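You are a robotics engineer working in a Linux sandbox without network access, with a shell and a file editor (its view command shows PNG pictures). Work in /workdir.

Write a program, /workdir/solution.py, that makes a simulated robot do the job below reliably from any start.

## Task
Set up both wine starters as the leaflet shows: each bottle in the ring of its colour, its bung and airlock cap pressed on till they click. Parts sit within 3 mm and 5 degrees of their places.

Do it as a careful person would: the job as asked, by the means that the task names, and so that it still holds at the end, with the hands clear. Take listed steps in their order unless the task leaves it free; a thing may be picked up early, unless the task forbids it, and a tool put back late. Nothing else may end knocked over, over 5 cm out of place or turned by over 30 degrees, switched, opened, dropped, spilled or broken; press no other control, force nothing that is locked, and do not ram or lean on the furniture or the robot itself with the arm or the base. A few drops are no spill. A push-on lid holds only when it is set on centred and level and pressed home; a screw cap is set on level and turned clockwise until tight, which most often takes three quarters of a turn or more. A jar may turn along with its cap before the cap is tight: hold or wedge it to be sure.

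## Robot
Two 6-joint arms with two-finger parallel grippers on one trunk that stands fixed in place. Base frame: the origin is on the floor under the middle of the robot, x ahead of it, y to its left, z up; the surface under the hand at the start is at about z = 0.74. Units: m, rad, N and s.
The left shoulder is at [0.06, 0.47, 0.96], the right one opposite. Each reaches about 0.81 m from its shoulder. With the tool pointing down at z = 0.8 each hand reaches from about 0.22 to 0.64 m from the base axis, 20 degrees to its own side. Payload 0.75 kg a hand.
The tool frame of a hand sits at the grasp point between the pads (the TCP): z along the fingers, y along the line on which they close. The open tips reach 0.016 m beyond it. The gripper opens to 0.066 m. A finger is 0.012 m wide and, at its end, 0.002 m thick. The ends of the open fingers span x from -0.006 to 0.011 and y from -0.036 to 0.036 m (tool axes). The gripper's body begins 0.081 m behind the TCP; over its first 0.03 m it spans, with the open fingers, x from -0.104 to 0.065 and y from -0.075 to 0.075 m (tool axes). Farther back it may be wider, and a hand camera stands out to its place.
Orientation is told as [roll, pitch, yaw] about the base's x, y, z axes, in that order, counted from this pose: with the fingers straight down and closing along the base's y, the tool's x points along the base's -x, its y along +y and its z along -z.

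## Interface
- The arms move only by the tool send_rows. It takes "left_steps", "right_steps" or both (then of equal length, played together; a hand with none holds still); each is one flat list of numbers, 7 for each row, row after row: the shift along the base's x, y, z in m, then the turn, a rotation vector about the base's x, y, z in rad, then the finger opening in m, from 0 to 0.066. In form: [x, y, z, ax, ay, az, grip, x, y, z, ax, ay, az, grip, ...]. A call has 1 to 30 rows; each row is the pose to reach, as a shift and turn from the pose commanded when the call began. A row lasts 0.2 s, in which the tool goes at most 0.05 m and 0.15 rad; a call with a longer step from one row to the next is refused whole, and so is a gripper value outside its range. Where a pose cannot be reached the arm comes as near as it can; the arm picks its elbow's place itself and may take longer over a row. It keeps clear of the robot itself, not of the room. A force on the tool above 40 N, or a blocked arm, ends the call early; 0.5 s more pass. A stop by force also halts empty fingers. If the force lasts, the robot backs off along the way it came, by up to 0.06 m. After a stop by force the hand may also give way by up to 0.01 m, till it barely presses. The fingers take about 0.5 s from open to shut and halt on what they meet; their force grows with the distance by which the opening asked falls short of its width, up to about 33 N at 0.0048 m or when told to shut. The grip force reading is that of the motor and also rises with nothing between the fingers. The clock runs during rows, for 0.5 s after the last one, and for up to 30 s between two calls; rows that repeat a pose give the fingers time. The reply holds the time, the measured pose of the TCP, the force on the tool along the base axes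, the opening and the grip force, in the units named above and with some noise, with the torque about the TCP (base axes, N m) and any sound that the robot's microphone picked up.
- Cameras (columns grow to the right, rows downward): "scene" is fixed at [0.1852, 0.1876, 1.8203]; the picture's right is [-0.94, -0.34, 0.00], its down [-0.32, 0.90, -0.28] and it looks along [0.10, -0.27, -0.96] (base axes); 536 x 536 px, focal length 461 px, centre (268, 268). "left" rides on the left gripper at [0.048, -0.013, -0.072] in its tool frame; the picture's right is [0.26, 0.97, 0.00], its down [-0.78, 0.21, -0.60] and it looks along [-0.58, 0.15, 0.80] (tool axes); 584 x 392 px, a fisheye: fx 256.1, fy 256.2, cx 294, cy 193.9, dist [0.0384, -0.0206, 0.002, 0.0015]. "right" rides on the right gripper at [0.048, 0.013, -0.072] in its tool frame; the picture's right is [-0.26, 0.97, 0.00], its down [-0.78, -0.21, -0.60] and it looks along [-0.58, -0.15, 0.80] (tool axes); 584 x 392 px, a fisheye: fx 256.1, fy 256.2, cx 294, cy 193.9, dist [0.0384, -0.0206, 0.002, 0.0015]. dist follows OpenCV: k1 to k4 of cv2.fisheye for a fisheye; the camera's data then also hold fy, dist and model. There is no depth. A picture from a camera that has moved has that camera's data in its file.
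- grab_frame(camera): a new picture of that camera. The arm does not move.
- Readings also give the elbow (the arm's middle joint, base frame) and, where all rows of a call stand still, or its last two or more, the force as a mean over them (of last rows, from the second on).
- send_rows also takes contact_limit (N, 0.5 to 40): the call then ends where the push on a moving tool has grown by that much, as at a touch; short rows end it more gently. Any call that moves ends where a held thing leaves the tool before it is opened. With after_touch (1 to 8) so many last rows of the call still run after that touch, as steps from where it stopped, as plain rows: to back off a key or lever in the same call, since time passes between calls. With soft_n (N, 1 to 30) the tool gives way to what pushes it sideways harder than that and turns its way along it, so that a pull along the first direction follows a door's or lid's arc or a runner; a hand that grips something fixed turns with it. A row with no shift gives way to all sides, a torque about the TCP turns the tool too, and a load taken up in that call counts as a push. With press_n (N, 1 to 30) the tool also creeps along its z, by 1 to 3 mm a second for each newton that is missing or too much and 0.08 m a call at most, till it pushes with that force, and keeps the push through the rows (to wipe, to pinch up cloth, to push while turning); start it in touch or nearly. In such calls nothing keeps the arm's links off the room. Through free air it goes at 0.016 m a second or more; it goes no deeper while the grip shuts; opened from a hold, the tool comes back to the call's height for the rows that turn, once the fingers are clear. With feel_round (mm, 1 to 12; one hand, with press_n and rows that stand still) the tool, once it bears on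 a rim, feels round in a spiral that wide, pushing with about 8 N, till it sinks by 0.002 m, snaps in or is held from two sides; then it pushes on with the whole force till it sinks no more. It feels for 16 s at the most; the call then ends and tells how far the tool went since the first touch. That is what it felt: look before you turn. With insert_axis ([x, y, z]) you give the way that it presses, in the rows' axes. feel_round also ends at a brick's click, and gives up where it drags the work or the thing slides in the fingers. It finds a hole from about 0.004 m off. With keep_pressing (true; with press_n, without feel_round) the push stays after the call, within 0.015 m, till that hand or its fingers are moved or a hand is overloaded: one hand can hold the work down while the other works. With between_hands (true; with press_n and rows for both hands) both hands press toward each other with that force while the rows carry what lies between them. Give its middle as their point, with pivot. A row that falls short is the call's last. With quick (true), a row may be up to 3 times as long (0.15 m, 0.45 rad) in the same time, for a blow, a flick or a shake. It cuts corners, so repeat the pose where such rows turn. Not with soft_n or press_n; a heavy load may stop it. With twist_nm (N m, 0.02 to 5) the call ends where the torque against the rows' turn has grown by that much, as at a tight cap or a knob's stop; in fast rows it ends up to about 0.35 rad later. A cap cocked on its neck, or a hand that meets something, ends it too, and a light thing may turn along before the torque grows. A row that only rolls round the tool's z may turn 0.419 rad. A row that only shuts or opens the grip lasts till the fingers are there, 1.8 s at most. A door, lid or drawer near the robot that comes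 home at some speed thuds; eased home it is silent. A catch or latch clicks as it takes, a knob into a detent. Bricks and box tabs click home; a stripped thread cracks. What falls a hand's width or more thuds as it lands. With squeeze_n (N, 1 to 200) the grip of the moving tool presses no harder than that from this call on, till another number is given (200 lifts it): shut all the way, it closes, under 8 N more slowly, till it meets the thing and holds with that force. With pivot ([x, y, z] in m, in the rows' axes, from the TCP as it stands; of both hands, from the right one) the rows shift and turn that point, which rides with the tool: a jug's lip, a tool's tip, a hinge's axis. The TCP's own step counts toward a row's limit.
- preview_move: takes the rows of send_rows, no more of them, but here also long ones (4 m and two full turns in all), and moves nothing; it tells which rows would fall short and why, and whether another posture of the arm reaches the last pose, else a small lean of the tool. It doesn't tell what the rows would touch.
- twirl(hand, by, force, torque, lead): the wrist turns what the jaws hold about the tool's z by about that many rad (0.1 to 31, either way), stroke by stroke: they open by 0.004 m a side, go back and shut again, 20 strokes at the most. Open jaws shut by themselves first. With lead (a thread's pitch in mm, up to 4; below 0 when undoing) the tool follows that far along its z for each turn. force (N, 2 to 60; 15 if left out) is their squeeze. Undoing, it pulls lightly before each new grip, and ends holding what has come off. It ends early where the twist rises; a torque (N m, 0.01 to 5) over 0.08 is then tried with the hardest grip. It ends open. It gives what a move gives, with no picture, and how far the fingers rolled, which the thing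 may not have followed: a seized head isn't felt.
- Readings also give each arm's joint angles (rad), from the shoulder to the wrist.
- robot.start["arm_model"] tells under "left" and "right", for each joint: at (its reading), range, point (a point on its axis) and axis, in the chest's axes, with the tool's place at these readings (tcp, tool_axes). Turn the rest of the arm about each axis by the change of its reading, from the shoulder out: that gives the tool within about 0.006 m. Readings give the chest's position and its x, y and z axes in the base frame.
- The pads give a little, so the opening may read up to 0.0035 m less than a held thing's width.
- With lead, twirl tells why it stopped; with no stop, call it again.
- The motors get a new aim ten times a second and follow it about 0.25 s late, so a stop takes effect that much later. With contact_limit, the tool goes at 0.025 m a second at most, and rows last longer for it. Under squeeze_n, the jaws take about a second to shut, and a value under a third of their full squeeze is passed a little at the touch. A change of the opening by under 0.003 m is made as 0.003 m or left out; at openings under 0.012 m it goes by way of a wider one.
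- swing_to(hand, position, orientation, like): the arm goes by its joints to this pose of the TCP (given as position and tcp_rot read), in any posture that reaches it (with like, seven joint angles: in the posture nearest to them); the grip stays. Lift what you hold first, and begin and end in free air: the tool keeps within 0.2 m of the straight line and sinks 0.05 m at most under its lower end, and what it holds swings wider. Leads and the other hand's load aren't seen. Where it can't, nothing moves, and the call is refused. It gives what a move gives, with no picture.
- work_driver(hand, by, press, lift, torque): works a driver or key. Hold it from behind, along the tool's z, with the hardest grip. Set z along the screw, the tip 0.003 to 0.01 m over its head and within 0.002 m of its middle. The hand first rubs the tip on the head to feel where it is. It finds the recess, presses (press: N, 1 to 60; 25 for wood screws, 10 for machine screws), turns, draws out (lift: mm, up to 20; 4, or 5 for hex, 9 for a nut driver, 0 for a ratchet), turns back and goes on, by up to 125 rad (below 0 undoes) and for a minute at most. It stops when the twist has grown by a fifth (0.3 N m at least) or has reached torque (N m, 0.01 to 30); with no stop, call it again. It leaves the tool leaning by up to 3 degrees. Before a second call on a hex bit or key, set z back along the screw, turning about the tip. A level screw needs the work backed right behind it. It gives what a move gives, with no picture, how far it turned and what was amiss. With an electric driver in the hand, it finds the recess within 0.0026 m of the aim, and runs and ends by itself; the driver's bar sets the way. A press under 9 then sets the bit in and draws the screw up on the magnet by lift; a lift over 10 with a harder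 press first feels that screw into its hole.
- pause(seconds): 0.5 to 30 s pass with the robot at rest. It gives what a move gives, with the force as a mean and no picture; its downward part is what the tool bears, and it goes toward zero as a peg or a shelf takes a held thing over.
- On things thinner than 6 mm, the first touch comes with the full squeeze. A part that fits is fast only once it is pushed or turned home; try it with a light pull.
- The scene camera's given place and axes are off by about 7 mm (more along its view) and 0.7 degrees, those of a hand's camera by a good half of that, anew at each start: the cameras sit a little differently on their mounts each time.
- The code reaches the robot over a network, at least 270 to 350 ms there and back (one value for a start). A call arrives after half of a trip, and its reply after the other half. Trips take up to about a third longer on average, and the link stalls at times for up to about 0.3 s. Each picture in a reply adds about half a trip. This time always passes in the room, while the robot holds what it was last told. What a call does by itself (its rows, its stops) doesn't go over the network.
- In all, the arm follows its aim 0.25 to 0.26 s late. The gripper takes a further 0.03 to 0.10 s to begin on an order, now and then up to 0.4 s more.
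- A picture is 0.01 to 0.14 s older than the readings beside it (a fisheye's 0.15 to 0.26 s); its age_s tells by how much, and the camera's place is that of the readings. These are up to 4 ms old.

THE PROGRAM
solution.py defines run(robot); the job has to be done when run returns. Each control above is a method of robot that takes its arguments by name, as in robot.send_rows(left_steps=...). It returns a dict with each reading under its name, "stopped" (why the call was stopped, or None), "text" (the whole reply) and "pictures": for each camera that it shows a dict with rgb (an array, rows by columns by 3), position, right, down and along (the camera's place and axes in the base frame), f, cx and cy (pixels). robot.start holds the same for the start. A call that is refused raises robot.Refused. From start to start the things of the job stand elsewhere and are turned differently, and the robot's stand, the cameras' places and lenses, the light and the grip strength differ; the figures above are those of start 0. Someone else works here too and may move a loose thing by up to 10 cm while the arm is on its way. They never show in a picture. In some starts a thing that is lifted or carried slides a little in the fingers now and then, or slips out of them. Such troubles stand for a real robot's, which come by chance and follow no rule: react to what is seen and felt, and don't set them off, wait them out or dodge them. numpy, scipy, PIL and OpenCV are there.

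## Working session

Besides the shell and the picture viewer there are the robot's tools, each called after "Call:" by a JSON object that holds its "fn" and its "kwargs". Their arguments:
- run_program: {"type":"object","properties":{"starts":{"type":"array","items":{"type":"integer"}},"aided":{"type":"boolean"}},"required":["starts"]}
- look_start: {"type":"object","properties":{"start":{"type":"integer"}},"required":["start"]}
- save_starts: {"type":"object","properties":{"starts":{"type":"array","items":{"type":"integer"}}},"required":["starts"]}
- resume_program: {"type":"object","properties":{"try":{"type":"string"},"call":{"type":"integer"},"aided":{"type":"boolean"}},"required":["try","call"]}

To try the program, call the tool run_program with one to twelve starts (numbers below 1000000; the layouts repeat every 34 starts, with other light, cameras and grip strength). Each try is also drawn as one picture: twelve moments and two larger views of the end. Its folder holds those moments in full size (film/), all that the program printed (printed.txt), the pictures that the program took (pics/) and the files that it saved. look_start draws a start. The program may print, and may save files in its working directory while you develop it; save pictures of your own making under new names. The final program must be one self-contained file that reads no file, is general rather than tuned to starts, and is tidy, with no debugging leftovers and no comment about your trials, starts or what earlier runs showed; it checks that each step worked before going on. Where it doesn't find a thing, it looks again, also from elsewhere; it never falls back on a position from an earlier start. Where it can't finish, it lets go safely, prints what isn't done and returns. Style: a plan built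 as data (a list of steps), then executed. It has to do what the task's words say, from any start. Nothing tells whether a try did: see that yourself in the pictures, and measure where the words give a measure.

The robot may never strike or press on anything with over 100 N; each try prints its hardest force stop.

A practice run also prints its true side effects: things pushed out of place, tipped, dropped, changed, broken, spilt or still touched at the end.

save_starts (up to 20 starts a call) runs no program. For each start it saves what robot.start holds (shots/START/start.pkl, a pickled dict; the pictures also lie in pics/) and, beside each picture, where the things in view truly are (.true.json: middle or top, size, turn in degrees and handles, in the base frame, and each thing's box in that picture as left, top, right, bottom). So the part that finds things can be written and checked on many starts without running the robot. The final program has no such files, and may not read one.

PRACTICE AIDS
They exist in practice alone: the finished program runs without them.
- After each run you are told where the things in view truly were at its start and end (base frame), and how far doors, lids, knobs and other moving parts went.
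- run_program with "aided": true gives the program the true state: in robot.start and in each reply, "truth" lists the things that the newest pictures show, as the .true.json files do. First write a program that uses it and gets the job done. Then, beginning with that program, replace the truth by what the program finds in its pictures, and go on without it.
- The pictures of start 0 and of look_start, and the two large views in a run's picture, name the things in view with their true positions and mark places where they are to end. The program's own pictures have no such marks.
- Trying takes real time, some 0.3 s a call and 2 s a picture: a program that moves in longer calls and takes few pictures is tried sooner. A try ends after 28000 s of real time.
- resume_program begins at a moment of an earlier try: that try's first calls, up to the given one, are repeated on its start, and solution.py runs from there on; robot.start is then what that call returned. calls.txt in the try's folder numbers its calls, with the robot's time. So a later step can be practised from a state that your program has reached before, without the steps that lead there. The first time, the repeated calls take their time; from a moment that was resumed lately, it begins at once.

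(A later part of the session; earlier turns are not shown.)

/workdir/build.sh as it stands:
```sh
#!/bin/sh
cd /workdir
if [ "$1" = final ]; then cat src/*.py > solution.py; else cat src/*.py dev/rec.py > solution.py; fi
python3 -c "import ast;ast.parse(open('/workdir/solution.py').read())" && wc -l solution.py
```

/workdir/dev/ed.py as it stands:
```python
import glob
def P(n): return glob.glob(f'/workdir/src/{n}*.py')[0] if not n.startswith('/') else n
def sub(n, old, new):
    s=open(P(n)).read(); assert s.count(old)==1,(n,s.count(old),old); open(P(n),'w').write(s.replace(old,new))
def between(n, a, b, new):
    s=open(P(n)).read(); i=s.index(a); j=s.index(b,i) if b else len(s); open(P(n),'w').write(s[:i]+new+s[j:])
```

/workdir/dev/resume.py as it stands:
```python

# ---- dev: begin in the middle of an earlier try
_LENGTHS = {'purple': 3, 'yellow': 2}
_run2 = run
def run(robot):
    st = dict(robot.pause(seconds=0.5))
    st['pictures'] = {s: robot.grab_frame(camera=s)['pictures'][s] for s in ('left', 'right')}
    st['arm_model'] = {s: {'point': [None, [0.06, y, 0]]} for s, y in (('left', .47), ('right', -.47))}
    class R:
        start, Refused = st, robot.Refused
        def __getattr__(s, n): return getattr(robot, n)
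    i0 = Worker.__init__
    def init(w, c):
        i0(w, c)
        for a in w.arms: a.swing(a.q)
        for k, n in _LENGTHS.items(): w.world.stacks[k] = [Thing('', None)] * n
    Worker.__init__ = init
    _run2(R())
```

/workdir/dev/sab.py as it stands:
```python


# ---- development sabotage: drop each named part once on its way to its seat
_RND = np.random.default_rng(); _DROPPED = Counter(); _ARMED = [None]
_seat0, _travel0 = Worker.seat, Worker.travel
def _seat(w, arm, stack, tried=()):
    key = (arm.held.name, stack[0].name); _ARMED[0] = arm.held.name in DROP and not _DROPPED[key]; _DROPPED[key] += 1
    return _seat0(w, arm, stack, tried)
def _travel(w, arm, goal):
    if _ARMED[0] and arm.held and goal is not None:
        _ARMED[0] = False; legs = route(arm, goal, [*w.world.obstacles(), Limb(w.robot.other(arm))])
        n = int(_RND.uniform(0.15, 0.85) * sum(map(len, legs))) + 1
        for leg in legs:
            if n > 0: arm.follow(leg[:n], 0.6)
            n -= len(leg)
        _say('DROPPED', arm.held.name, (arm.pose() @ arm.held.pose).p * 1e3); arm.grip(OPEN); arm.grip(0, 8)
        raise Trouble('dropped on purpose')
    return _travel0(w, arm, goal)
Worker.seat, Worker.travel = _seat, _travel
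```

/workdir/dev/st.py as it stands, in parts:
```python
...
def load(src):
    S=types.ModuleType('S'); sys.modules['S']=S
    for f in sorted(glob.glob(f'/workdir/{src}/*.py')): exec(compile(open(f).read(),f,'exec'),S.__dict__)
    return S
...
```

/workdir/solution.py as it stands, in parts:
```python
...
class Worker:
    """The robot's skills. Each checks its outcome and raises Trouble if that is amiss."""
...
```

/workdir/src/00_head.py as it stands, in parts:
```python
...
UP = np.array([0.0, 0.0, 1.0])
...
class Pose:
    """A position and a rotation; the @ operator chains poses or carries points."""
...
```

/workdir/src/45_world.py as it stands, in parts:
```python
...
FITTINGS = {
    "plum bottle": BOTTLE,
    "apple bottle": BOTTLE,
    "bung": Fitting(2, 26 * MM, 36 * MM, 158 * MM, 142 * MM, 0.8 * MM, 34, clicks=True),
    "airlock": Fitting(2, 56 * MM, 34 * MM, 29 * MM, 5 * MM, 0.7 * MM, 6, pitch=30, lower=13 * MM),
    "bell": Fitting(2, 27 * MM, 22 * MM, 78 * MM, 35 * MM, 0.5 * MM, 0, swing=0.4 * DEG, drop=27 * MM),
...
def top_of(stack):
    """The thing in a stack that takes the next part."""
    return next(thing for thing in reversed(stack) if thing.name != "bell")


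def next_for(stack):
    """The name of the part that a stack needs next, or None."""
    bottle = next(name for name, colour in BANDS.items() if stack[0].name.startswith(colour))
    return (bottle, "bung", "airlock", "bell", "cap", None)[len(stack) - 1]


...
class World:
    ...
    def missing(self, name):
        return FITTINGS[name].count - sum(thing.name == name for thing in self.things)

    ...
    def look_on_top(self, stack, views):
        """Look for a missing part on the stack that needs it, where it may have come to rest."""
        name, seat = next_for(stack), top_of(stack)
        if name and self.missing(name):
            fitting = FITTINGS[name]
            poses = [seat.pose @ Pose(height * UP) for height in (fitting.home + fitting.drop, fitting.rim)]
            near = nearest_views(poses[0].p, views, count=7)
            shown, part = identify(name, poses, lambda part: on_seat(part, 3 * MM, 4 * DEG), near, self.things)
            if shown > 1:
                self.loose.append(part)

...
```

```bash
cd /workdir && cat src/50_space.py
```

```text
# ---------------------------------------------------------------- keeping clear

# The hand's body and camera as spheres (x, y, z, radius) in the tool frame, in millimetres.
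HAND_BODY = np.array([(x, y, -96, 18) for x in (-20, 20) for y in (-60, -36, -12, 12, 36, 60)]
                     + [(x, y, -96, 18) for x in (-45, -67, -88) for y in (-7, 7)]
                     + [(50, y, -88, 21) for y in (-12, 12)] + [(0, 0, z, 46) for z in (-135, -168, -200)]) * MM
FINGER = np.array([(x, y, 16 - back, 0.5 + back / 25) for back in (0, 7, 15, 25, 37, 51, 67, 83)
                   for x in (7.3 + 0.25 * back, 3 - 0.05 * back, -1.3 - 0.36 * back)
                   for y in (0.5 + back / 25, 2 + 0.4 * back)]) * MM
ROOM = 25 * MM  # the clearance kept on the way


def spheres(arm, q, gap, held=None):
    """Centres and radii that cover the fingers, the hand, the arm and a held part."""
    tool, _, (shoulder, _, elbow, wrist, _, _) = arm.chain(q + arm.deviation(q))
    local = [(FINGER + [0, gap / 2, 0, 0]) * [1, side, 1, 1] for side in (-1, 1)] + [HAND_BODY]
    if held:
        local.append(np.pad(held.pose @ held.surface, [(0, 0), (0, 1)]))
    local = np.vstack(local)
    links = np.vstack([np.linspace(wrist, elbow, 7), np.linspace(elbow, shoulder, 6)[1:3]])
    return np.vstack([tool @ local[:, :3], links]), np.r_[local[:, 3], np.full(len(links), 0.048)]


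def clearances(arm, path, gap, obstacles, held=None):
    """The least distance to the table and to obstacles at each of some joint positions."""
    centres, radii = map(np.array, zip(*(spheres(arm, q, gap, held) for q in path)))
    least = centres[..., 2] - TABLE - radii
    fingers = least[:, :2 * len(FINGER)]
    fingers += np.minimum(12 * fingers, 12 * MM)  # they may come close to the table
    for obstacle in obstacles:
        least = np.minimum(least, obstacle.distance(centres) - radii)
    return least.min(1)


class Limb:
    """An arm, at one or more joint positions, as an obstacle for the other."""

    def __init__(self, arm, *path):
        self.centres, self.radii = map(np.concatenate, zip(*(spheres(arm, q, OPEN, arm.held) for q in path or [arm.q])))

    def distance(self, points):
        gaps = cdist(points.reshape(-1, 3), self.centres) - self.radii
        return gaps.min(1).reshape(points.shape[:-1]) - 10 * MM


def raised(arm, q, height):
    """A straight way up to a height, drawn toward the shoulder or away from it as reach demands."""
    start = arm.pose(q)
    if start.p[2] > height - 0.01:
        return []
    inward = unit(level(arm.shoulder - start.p))
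    paths = [arm.line(start, start.shifted((height - start.p[2]) * UP + pull * inward))
             for pull in (0, 0.03, -0.03, 0.06, -0.06, 0.1, 0.15)]
    return min(filter(None, paths), key=lambda path: max(strain(path[-1]), strain(q) + 0.3), default=None)


def sweeps(arm, start, goal):
    """Ways between two joint positions: round the shoulder with the tool steady, then by the joints."""
    count = int(np.abs(goal - start).max() / 0.035) + 3
    ends = [arm.pose(q) for q in (start, goal)]
    turns = [arm.heading(pose.p) for pose in ends]
    first, last = (pose.turned(about_z(-angle), arm.shoulder) for pose, angle in zip(ends, turns))
    spin = bearing(last.R[:, 1]) - bearing(first.R[:, 1])
    spin = (spin + np.pi) % (2 * np.pi) - np.pi
    lean = rotvec(about_z(-spin) @ last.R @ first.R.T)
    path = [arm.solve(Pose(first.p + share * (last.p - first.p), about_z(share * spin) @ turn(share * lean) @ first.R)
                      .turned(about_z(turns[0] + share * (turns[1] - turns[0])), arm.shoulder))
            for share in np.linspace(0, 1, count)]
    if all(q is not None for q in path) and np.abs(np.diff(path, axis=0)).max() < 0.35:
        yield path[1:]
    yield list(np.linspace(start, goal, count)[1:])


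def route(arm, goal, obstacles):
    """The lowest way to joint positions that keeps clear, as legs: up, across and down."""
    best, best_lack = None, np.inf
    for height in np.r_[0, np.arange(0.84, 1.25, 0.04)]:
        up, down = raised(arm, arm.q, height), raised(arm, goal, height)
        if up is None or down is None or (height and not up and not down):
            continue
        for across in sweeps(arm, [arm.q, *up][-1], [goal, *down][-1]):
            legs = [leg for leg in (up, across, [goal, *down][-2::-1] if down else []) if len(leg)]
            path = [arm.q, *itertools.chain(*legs)]
            poses = [arm.pose(q) for q in path]
            if arm.held and arm.held.name in BANDS:
                leans = [angle_between((pose @ arm.held.pose).axis, UP) for pose in poses]
                if max(leans) > leans[0] + 13 * DEG:
                    continue
            clear = clearances(arm, path, arm.gap, obstacles, arm.held)
            gone = np.r_[0, np.cumsum(norm(np.diff([pose.p for pose in poses], axis=0)))]
            wanted = np.minimum(ROOM, np.minimum(clear[0] + 0.1 * gone, clear[-1] + 0.1 * (gone[-1] - gone)))
            lack = (wanted - clear).max()
            if lack < 2 * MM:
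                return legs
            if lack < best_lack and np.all(clear > np.minimum(wanted - 4 * MM, 10 * MM)):
                best, best_lack = legs, lack
    if best is None:
        raise Trouble(f"there is no free way for the {arm.side} arm")
    return best


# ---------------------------------------------------------------- choosing holds and outlooks

BACK_OFF, LIFT = 75 * MM, 45 * MM
# Angles between the fingers and a part's axis, in degrees; beyond 65 a part cannot be seated.
PITCHES = (35, 44, 27, 18, 55, 8, 65, 78, 90, 102, 115, 130, 145, -5, -25, -40, -55, -65, -78, -90, -102, -115, -130, -145)
USUAL_SPARE, LEAST_SPARE = 22 * MM, 11 * MM  # by how much the open hand is wider than a part


@dataclass
class Hold:
    cost: float
    arm: Arm
    tool: Pose
    opening: float


def backed(tool, way=BACK_OFF):
    return tool @ Pose(-way * UP)


def opening_for(name, spare=USUAL_SPARE):
    return min(FITTINGS[name].width + spare, OPEN)


def strain(q):
    """A cost for joint positions that are near their ends, stretch the elbow or twist the wrist."""
    margin = np.minimum(q - JOINTS_LOW, JOINTS_HIGH - q)
    return 16 * np.sum(np.maximum([0.25, 0.25, 0.5, 0.25, 0.25, 0.25] - margin, 0) ** 2) + 0.15 * abs(q[3]) + 0.1 * abs(q[5])


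def grasp_for(name, pitch):
    """The pose of the tool in the frame of a part that it holds with its fingers at a pitch."""
    axes, fitting = tool_axes(0, pitch * DEG), FITTINGS[name]
    grip = fitting.grip - np.interp(abs(pitch), [35, 55], [0, fitting.lower])
    if abs(pitch) > 90:
        grip = min(grip, Thing(name, None).height - 10 * MM)
    return Pose(grip * UP - axes @ PAD, axes)


def best_hold(arm, name, pose, grasp, obstacles, random, reserve=1.0, spares=(USUAL_SPARE,)):
    """The best way round its axis for an arm to have a part at a pose in a grasp, or None.
    The reserve keeps the joints off their ends and the fingers from lying level."""
    if norm(pose.p - arm.shoulder) > 0.92:
        return None
    options = []
    for spin in np.arange(0, 360, 10) * DEG:
        tool = pose @ Pose(np.zeros(3), about_z(spin)) @ grasp
        if tool.R[2, 2] < -0.35 * reserve and abs(tool.R[2, 1]) < 0.5:
            ends = (tool, tool.shifted(LIFT * UP), backed(tool), backed(tool, BACK_OFF / 2))
            path = list(itertools.takewhile(lambda q: q is not None, (arm.solve(end, 0.06 * reserve) for end in ends)))
            if len(path) == len(ends):
                cost = max(map(strain, path)) + 4 * abs(tool.R[2, 1]) + random()
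                options += [(cost + 2 * rank, tool, path, opening_for(name, spare)) for rank, spare in enumerate(spares)]
    best = None
    for cost, tool, path, opening in sorted(options, key=lambda option: option[0]):
        if best and cost > best.cost:
            break
        clear = clearances(arm, path, opening, obstacles).min()
        cost += 5 * max(1 - clear / ROOM, 0) ** 2 + max(5 - clear / MM, 0)
        if clear > 1 * MM and (not best or cost < best.cost):
            best = Hold(cost, arm, tool, opening)
    return best


def best_move(arms, part, target, obstacles, seated, random):
    """The cheapest pair of holds that takes a part to a target pose in one grip, or None.
    With no target, a lying part is only to be taken up, and will swing upright in the grip."""
    best, least = None, np.inf
    swing, model = 0 if target else 90, Thing(part.name, Pose(np.zeros(3)))
    costs = sorted((min(abs(pitch - swing * np.sign(pitch) - FITTINGS[part.name].pitch) / 22, 3), pitch) for pitch in PITCHES)
    for (cost, pitch), arm in itertools.product(costs, arms):
        grasp = grasp_for(part.name, pitch)
        cramped = (model.distance(grasp @ HAND_BODY[:, :3]) - HAND_BODY[:, 3]).min() < 18 * MM
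        if cost < least - 0.7 and not cramped and not (seated and abs(pitch) > 65):
            pick = best_hold(arm, part.name, part.pose, grasp, obstacles[0], random, spares=(USUAL_SPARE, LEAST_SPARE))
            place = best_hold(arm, part.name, target, grasp, obstacles[1], random) if pick and target else pick
            if place and cost + pick.cost + place.cost < least:
                best, least = (pick, place), cost + pick.cost + place.cost
    return best and Move(least, part, target, seated, *best)


@dataclass
class Move:
    cost: float
    part: Thing
    target: Pose
    seats: bool
    pick: Hold
    place: Hold


def looks_across(arm, point, direction, backdrops, tried):
    """Ways (cost, line of sight, tool axes) to see a point from the side, across a direction.
    Lines of sight that end on a backdrop, or that are like ones tried before, cost more."""
    around = point + 35 * MM * np.vstack([np.eye(3), -np.eye(3)])
    for azimuth, dip in grid(np.arange(0, 360, 15), (24, 36, 50)) * DEG:
        sight, crossing = about_z(azimuth) @ about_y(dip)[:, 0], abs(np.sin(azimuth - bearing(direction)))
        if crossing > 0.55 and sight @ level(point - arm.shoulder) > -0.1:
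            cost = 3 * (1 - crossing) + dip / (40 * DEG)
            cost += 1.5 * sum(other.pierced(around, point + sight).mean() for other in backdrops)
            cost += 2 * sum(angle_between(sight, other) < 22 * DEG for other in tried)
            for aside, tip in ((0, 16), (-25, 12), (25, 12)):
                yield cost + abs(aside) / 60, sight, tool_axes(azimuth + aside * DEG, (90 - tip) * DEG - dip)


def looks_down(arm, point):
    """Ways to see a point from steeply above; a rolled hand brings its camera farther out."""
    heading = arm.heading(point)
    for dip, pitch, roll in itertools.product((86, 79, 72, 65), range(0, 61, 15), range(-150, 151, 30)):
        sight = about_z(heading) @ about_y(dip * DEG)[:, 0]
        axes = tool_axes(heading, pitch * DEG) @ about_z(roll * DEG)
        right, down, along = sight @ axes @ arm.mount.R
        if abs(right) < along and -0.62 * along < down < 0:
            yield (86 - dip) / 10 + abs(roll) / 150, sight, axes


def outlook(arm, point, looks, obstacles, hiding, random):
    """The best joint positions for one of some ways to see a point, or None."""
    options = [(cost + 8 * distance + random(), point - distance * sight, axes)
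               for (cost, sight, axes), distance in itertools.product(looks, (0.15, 0.18, 0.22, 0.27, 0.35))]
    best, least = None, np.inf
    for cost, eye, axes in sorted(options, key=lambda option: option[0]):
        tool = Pose(eye - axes @ arm.mount.p, axes)
        q = arm.solve(tool) if cost < least else None
        if q is not None and cost + strain(q) < least:
            around = point + 22 * MM * np.vstack([np.eye(3), -np.eye(3)])
            seen = not any(other.pierced(around, eye).any() for other in (*hiding, *finger_blocks(tool, OPEN)))
            if seen and clearances(arm, [q], OPEN, obstacles)[0] > ROOM:
                best, least = q, cost + strain(q)
    return best
```

```bash
cd /workdir/runs/050_start153 && cat pics/592_right.json | head -c 700; echo; cat > /workdir/dev/sheet.py <<'E'
import sys,glob,json,cv2,numpy as np
run,out=sys.argv[1:3]; ims=[]
for n in sys.argv[3:]:
    f=glob.glob(f'/workdir/runs/{run}/pics/{n}_*.png')[0]; im=cv2.imread(f); j=json.load(open(f[:-3]+'json'))
    im=cv2.resize(im,(438,294)); cv2.putText(im,f"{f.split('/')[-1][:-4]} {np.round(j['position'],2)}",(4,14),0,.42,(0,255,255),1); ims.append(im)
while len(ims)%3: ims.append(0*ims[0])
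cv2.imwrite(out,np.vstack([np.hstack(ims[i:i+3]) for i in range(0,len(ims),3)]))
E
python3 /workdir/dev/sheet.py 050_start153 /workdir/v/s153a.png 550 557 560 592 595 598 601 604 607 610 614 618
```

```text
{"position": [0.1645, -0.2934, 1.1457], "right": [0.3016, 0.9531, -0.025], "down": [0.8729, -0.2655, 0.4093], "along": [0.3835, -0.1452, -0.9121], "f": 256.1, "cx": 294.0, "cy": 193.9, "fy": 256.2, "dist": [0.0384, -0.0206, 0.002, 0.0015], "model": "fisheye", "age_s": 0.21}
```

View /workdir/v/s153a.png

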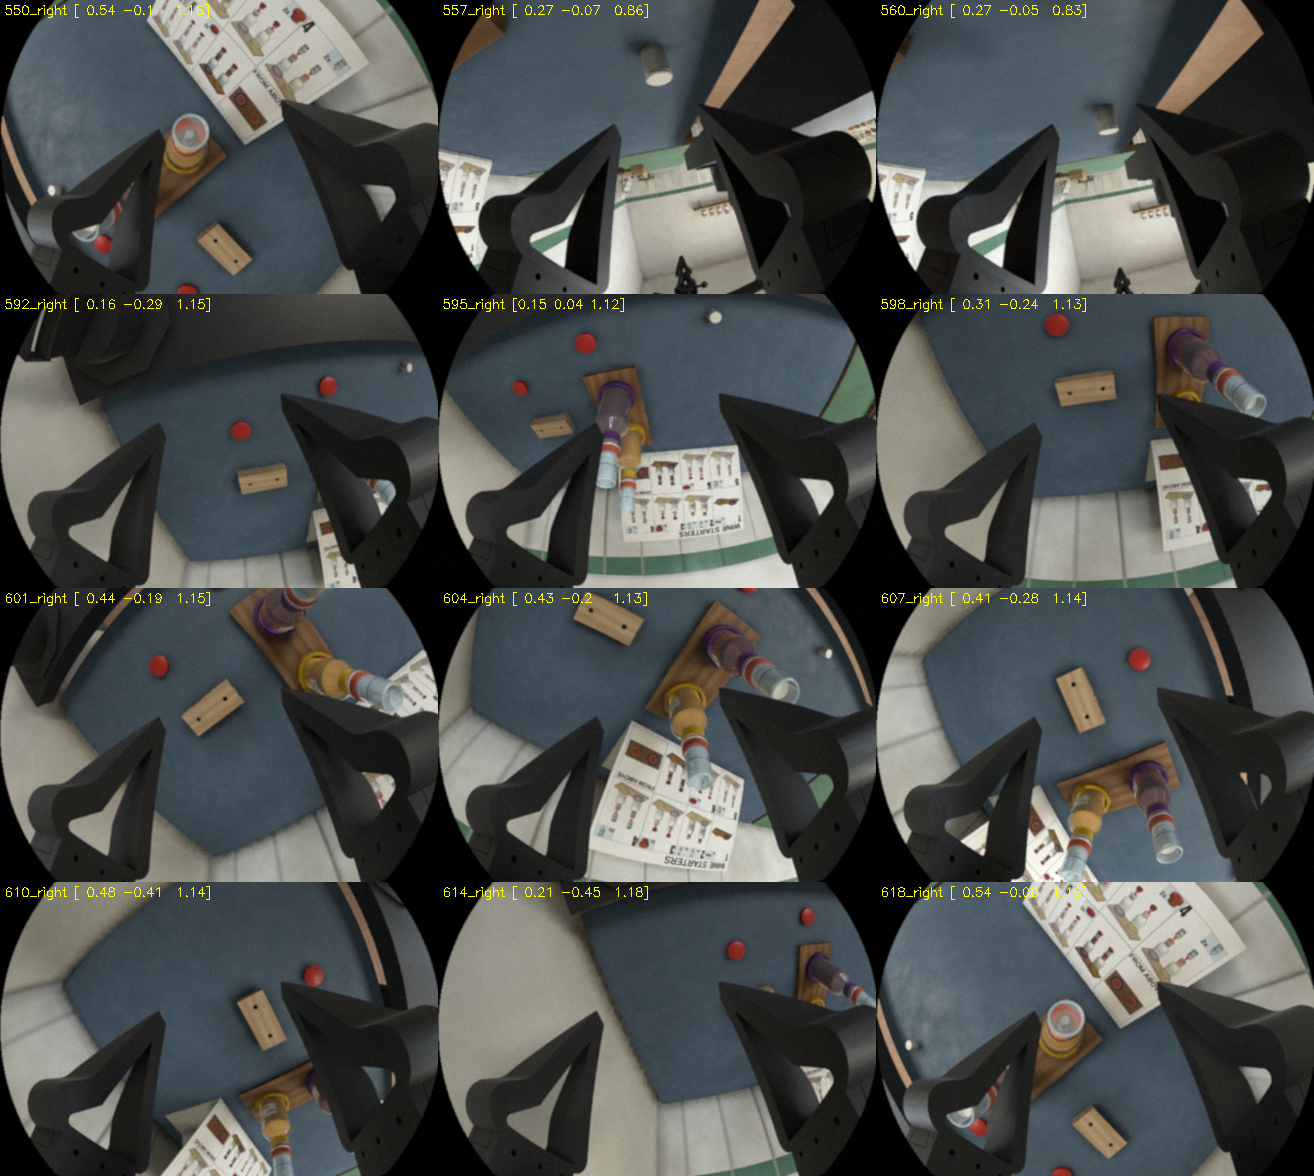

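```bash
cd /workdir && python3 dev/sheet.py 050_start153 v/s153b.png 624 627 630 642 645 649 656 703 707 710 713 720 && python3 dev/sheet.py 050_start153 v/s153c.png 722 729 732 778 783 786 789 796 798 805 808 837
```

```text
(no output)
```

View /workdir/v/s153b.png

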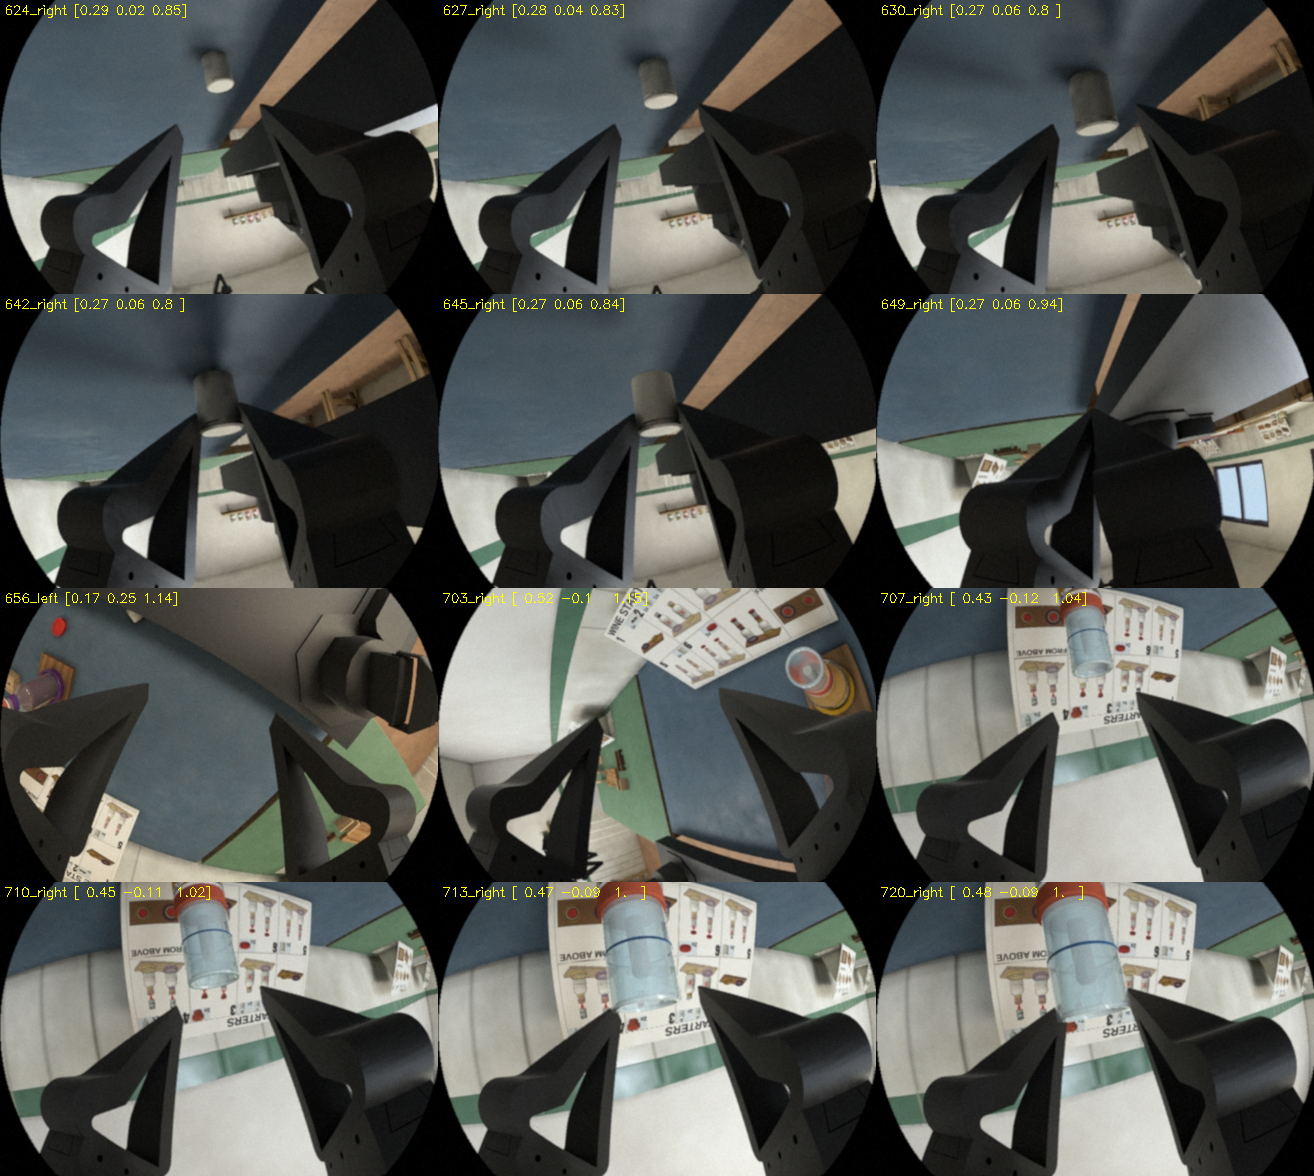

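View /workdir/v/s153c.png

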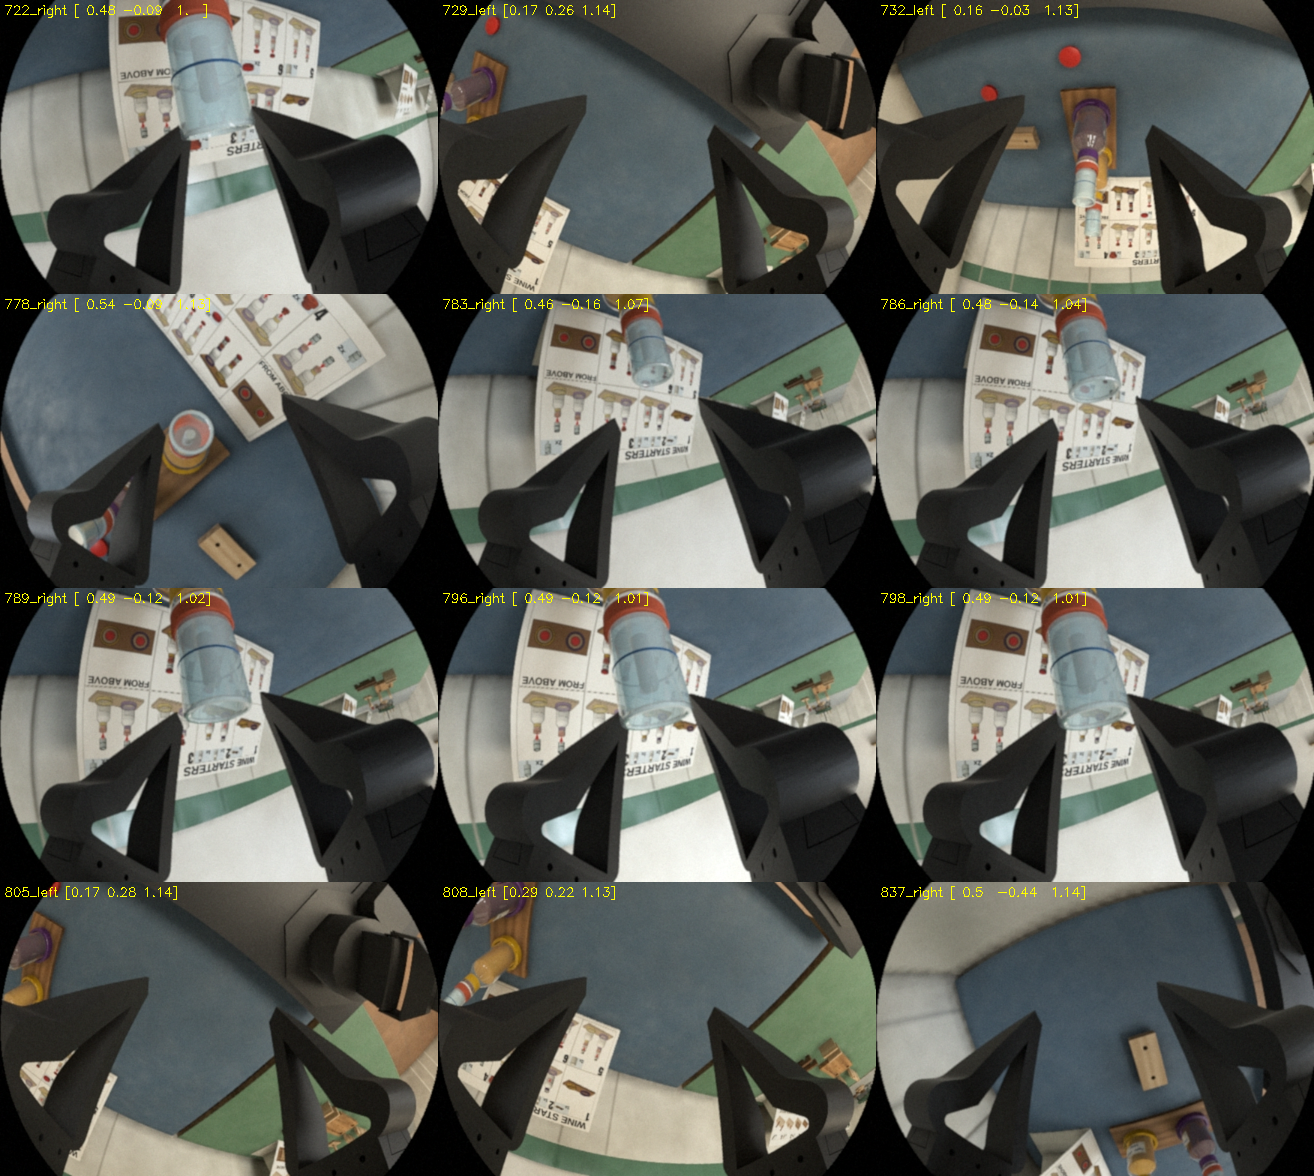

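```bash
cd /workdir/dev && python3 - <<'E'
from ed import *
sub('45','''        """Look for a missing part on the stack that needs it, where it may have come to rest."""
        name, seat = next_for(stack), top_of(stack)
        if name and self.missing(name):
            fitting = FITTINGS[name]
            poses = [seat.pose @ Pose(height * UP) for height in (fitting.home + fitting.drop, fitting.rim)]
''','''        """Look for a missing part on the stack that needs it, where it may have come to rest.
        A bell is left out: in an airlock it can be told only from above."""
        name, seat = next_for(stack), top_of(stack)
        if name not in (None, "bell") and self.missing(name):
            poses = [seat.pose @ Pose(height * UP) for height in (FITTINGS[name].home, FITTINGS[name].rim)]
''')
E
cd .. && diff -r src src_bak11; cat sab.sh; ls dev | tail -90 | tr '\n' ' '; grep -n "sab" -l dev/* | head; grep -nE "PICK bell|accept|let_go|enter|finish" runs/048_start124/trace.txt | sed -n 30,44p
```

```text
diff -r src/45_world.py src_bak11/45_world.py
161,162c161
<         """Look for a missing part on the stack that needs it, where it may have come to rest.
<         A bell is left out: in an airlock it can be told only from above."""
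---
>         """Look for a missing part on the stack that needs it, where it may have come to rest."""
164,165c163,165
<         if name not in (None, "bell") and self.missing(name):
<             poses = [seat.pose @ Pose(height * UP) for height in (FITTINGS[name].home, FITTINGS[name].rim)]
---
>         if name and self.missing(name):
>             fitting = FITTINGS[name]
>             poses = [seat.pose @ Pose(height * UP) for height in (fitting.home + fitting.drop, fitting.rim)]
#!/bin/sh
cd /workdir; ./build.sh; cat dev/sab.py >> solution.py; printf '%s\n' "$@" >> solution.py
m_033_start43.pkl m_033_start45.pkl m_033_start46.pkl m_033_start49.pkl m_033_start51.pkl m_033_start54.pkl m_033_start55.pkl m_033_start56.pkl maps me.py me2.py me3.py me4.py mont.py mz.py o1.txt o2.txt offl.py p1.py p2.py p3.py peeks.pkl pk.py pk2.py pk3.py pk4.py pk5.py play.py poses.py q1.py q2.py q3.py q4.py q5.py quant.pkl rec.py resume.py rl.py rl2.py rl3.py rl4.py rp.py sab.py sag.py sheet.py show.py si.pkl st.py st_033_start46_519.pkl st_043_start59_433.pkl st_105.pkl sv.py t1.py t_survey.py v105.png vis0.py w2.py w3.py w_012_start25.pkl w_012_start3.pkl w_013_start0.pkl w_013_start20.pkl w_013_start23.pkl w_013_start29.pkl w_013_start31.pkl w_013_start6.pkl w_013_start7.pkl w_013_start8.pkl wall.py wall2.py wall3.py wall4.py wall5.py wall6.py ww.pkl ww.py x1.py x10.py x11.py x12.py x13.py x2.py x3.py x4.py x5.py x6.py x7.py x8.py x9.py zoom.py dev/joints.pkl
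dev/m_033_start43.pkl
dev/m_033_start49.pkl
dev/peeks.pkl
dev/sab.py
379:[454 821s] PICK bell right cost 0.3 pitch 35 [ 574.2 -188.6  739.4]
396:[477 865s]   enter
420:[498 891s]   finish
431:[508 903s]   let_go
434:[515 921s]   accept
460:[545 978s]   enter
480:[562 1001s]   finish
490:[570 1018s]   let_go
493:[576 1026s]   accept
513:[601 1083s]   enter
537:[622 1110s]   finish
544:[627 1120s]   let_go
547:[633 1128s]   acceptgrep: dev/maps: Is a directory
```

```bash
cd /workdir && ./build.sh && sed "s/^_LENGTHS = .*/_LENGTHS = {'purple': 4, 'yellow': 4}/" dev/resume.py >> solution.py && cat >> solution.py <<'E'
_adv = Worker.advance
def _advance(w, name, stack):
    w.variety = max(w.variety, 1 / 3)
    _adv(w, name, stack)
Worker.advance = _advance
E
sed -n 505,516p runs/048_start124/calls.txt; sed -n 428,436p runs/048_start124/trace.txt | cut -c1-120
```

```text
2151 solution.py
505 899.0 s send_rows
506 900.2 s send_rows
507 901.5 s send_rows
508 902.7 s send_rows
509 904.7 s send_rows
510 908.0 s send_rows
511 912.8 s send_rows
512 917.6 s send_rows
513 920.1 s send_rows
514 921.4 s pause
515 921.7 s grab_frame
516 926.8 s send_rows
[506 900s]       step [-1.4  0.6 60.3] ang0.4 load 0 fz 0 gap 21.8
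[507 902s]       step [ 0.1 -0.1 60.1] ang0.3 load 0 fz 2 gap 21.8
[508 903s]       step [-0.6 -0.4 59.1] ang0.4 load 0 fz 3 gap 21.8
[508 903s]   let_go
[515 921s]     fit 85 airlock:2.5
[515 921s]   peek red 1.0 TRUE [ 0.  0. 11.] err [-0.  -0.  -0.5]
[515 921s]   accept
[516 927s]   choose
[516 927s]   move cost 1.4 seats
```

Call:
{"fn": "resume_program", "kwargs": {"try": "048_start124", "call": 511, "aided": true}}

```text
start 124: the program crashed; ended at 1434 s after 299 calls; force stops 0; side effects: none; picture: runs/051_start124/film.png
truly, at the start (base frame, m): bottle board middle [0.386, -0.017, 0.756], turned 142.0 degrees; plum starter bottle middle [0.454, 0.43, 0.819], turned 74.0 degrees; airlock middle [0.251, -0.197, 0.779], turned 67.0 degrees; airlock bell middle [0.403, -0.319, 0.755], turned 89.0 degrees; apple starter bottle middle [0.5, 0.176, 0.819], turned 18.0 degrees; airlock middle [0.387, -0.268, 0.779], turned 170.0 degrees; airlock bell middle [0.571, -0.188, 0.755], turned 8.0 degrees; bored bung middle [0.253, 0.326, 0.754], turned 161.0 degrees; airlock cap middle [0.63, -0.214, 0.746], turned 39.0 degrees; bored bung middle [0.276, 0.199, 0.754], turned -129.0 degrees; airlock cap middle [0.389, -0.196, 0.746], turned -146.0 degrees; drilled block middle [0.485, -0.275, 0.754], turned -90.0 degrees; starters leaflet middle [0.699, 0.105, 0.873], turned -83.0 degrees
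truly, at the end (base frame, m): bottle board middle [0.386, -0.018, 0.756], turned 143.0 degrees; plum starter bottle middle [0.44, -0.064, 0.833], turned -6.0 degrees; airlock middle [0.329, 0.022, 0.94], turned 8.0 degrees; airlock bell middle [0.44, -0.066, 0.952], turned -171.0 degrees; apple starter bottle middle [0.329, 0.022, 0.833], turned -13.0 degrees; airlock middle [0.44, -0.065, 0.941], turned 98.0 degrees; airlock bell middle [0.329, 0.022, 0.951], turned 68.0 degrees; bored bung middle [0.329, 0.022, 0.911], turned -130.0 degrees; airlock cap middle [0.63, -0.214, 0.746], turned 39.0 degrees; bored bung middle [0.44, -0.064, 0.911], turned -9.0 degrees; airlock cap middle [0.389, -0.196, 0.746], turned -146.0 degrees
Trouble with the plum bottle at the purple ring: the yellow ring is not to be seen
Trouble with the plum bottle at the purple ring: the yellow ring is not to be seen
Trouble with the plum bottle at the purple ring: the yellow ring is not to be seen
Trouble with the plum bottle at the purple ring: the yellow ring is not to be seen
Trouble with the plum bottle at the purple ring: the yellow ring is not to be seen
Trouble with the plum bottle at the purple ring: the purple ring is not to be seen
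Traceback (most recent call last):
  File "solution.py", line 2169, in run
    _run2(R())
    ~~~~~^^^^^
  File "solution.py", line 2149, in run
    try: _run(_Recorder(robot))
         ~~~~^^^^^^^^^^^^^^^^^^
  File "solution.py", line 2038, in run
    worker.withdraw()
    ~~~~~~~~~~~~~~~^^
  File "solution.py", line 2074, in g
    try: r = f(*a, **k)
             ~^^^^^^^^^
  File "solution.py", line 1688, in withdraw
    elif clearances(arm, [arm.q], arm.gap, self.world.things)[0] < ROOM:
         ~~~~~~~~~~^^^^^^^^^^^^^^^^^^^^^^^^^^^^^^^^^^^^^^^^^^
  File "solution.py", line 1258, in clearances
    least = np.minimum(least, obstacle.distance(centres) - radii)
                              ~~~~~~~~~~~~~~~~~^^^^^^^^^
  File "solution.py", line 194, in distance
    local = self.pose.inverse() @ points / MM
            ^^^^^^^^^^^^^^^^^
AttributeError: 'NoneType' object has no attribute 'inverse'
```

```bash
cd /workdir; grep -n "not to be seen" src/*.py src_bak11/*.py solution.py runs/051_start124/solution.py runs/050_start159/solution.py; echo; diff -r src src_bak11; echo; cmp solution.py runs/051_start124/solution.py && echo "solution.py is the test build"; wc -l solution.py; ls runs/051_start124; cat runs/051_start124/printed.txt | head -8; echo; cut -c1-260 runs/051_start124/trace.txt | head -50
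```

```text
src/40_survey.py:191:        raise Trouble("the table is not to be seen")
src/40_survey.py:284:            raise Trouble(f"the {colour} ring is not to be seen")
src/45_world.py:129:            raise Trouble("the board is not to be seen")
src_bak11/40_survey.py:191:        raise Trouble("the table is not to be seen")
src_bak11/40_survey.py:284:            raise Trouble(f"the {colour} ring is not to be seen")
src_bak11/45_world.py:129:            raise Trouble("the board is not to be seen")
solution.py:925:        raise Trouble("the table is not to be seen")
solution.py:1018:            raise Trouble(f"the {colour} ring is not to be seen")
solution.py:1162:            raise Trouble("the board is not to be seen")
runs/051_start124/solution.py:925:        raise Trouble("the table is not to be seen")
runs/051_start124/solution.py:1018:            raise Trouble(f"the {colour} ring is not to be seen")
runs/051_start124/solution.py:1162:            raise Trouble("the board is not to be seen")
runs/050_start159/solution.py:925:        raise Trouble("the table is not to be seen")
runs/050_start159/solution.py:1018:            raise Trouble(f"the {colour} ring is not to be seen")
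runs/050_start159/solution.py:1162:            raise Trouble("the board is not to be seen")

diff -r src/45_world.py src_bak11/45_world.py
161,162c161
<         """Look for a missing part on the stack that needs it, where it may have come to rest.
<         A bell is left out: in an airlock it can be told only from above."""
---
>         """Look for a missing part on the stack that needs it, where it may have come to rest."""
164,165c163,165
<         if name not in (None, "bell") and self.missing(name):
<             poses = [seat.pose @ Pose(height * UP) for height in (FITTINGS[name].home, FITTINGS[name].rim)]
---
>         if name and self.missing(name):
>             fitting = FITTINGS[name]
>             poses = [seat.pose @ Pose(height * UP) for height in (fitting.home + fitting.drop, fitting.rim)]

solution.py is the test build
2174 solution.py
calls.txt
film
film.png
log.pkl
pics
printed.txt
solution.py
trace.txt
Trouble with the plum bottle at the purple ring: the yellow ring is not to be seen
Trouble with the plum bottle at the purple ring: the yellow ring is not to be seen
Trouble with the plum bottle at the purple ring: the yellow ring is not to be seen
Trouble with the plum bottle at the purple ring: the yellow ring is not to be seen
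Trouble with the plum bottle at the purple ring: the yellow ring is not to be seen
Trouble with the plum bottle at the purple ring: the purple ring is not to be seen
Traceback (most recent call last):

[2 917s] survey
[2 917s]   rise
[6 924s]   tour
[56 1012s] TROUBLE in survey : the yellow ring is not to be seen
[56 1012s] survey
[56 1012s]   rise
[60 1019s]   tour
[110 1109s] TROUBLE in survey : the yellow ring is not to be seen
[110 1109s] survey
[110 1109s]   rise
[114 1116s]   tour
[158 1195s] TROUBLE in survey : the yellow ring is not to be seen
[158 1195s] survey
[158 1195s]   rise
[162 1202s]   tour
[206 1280s] TROUBLE in survey : the yellow ring is not to be seen
[206 1280s] survey
[206 1280s]   rise
[210 1286s]   tour
[251 1355s] TROUBLE in survey : the yellow ring is not to be seen
[251 1355s] survey
[251 1355s]   rise
[255 1361s]   tour
[296 1433s] TROUBLE in survey : the purple ring is not to be seen
[296 1433s]   withdraw
[296 1433s] end; cpu 9
```

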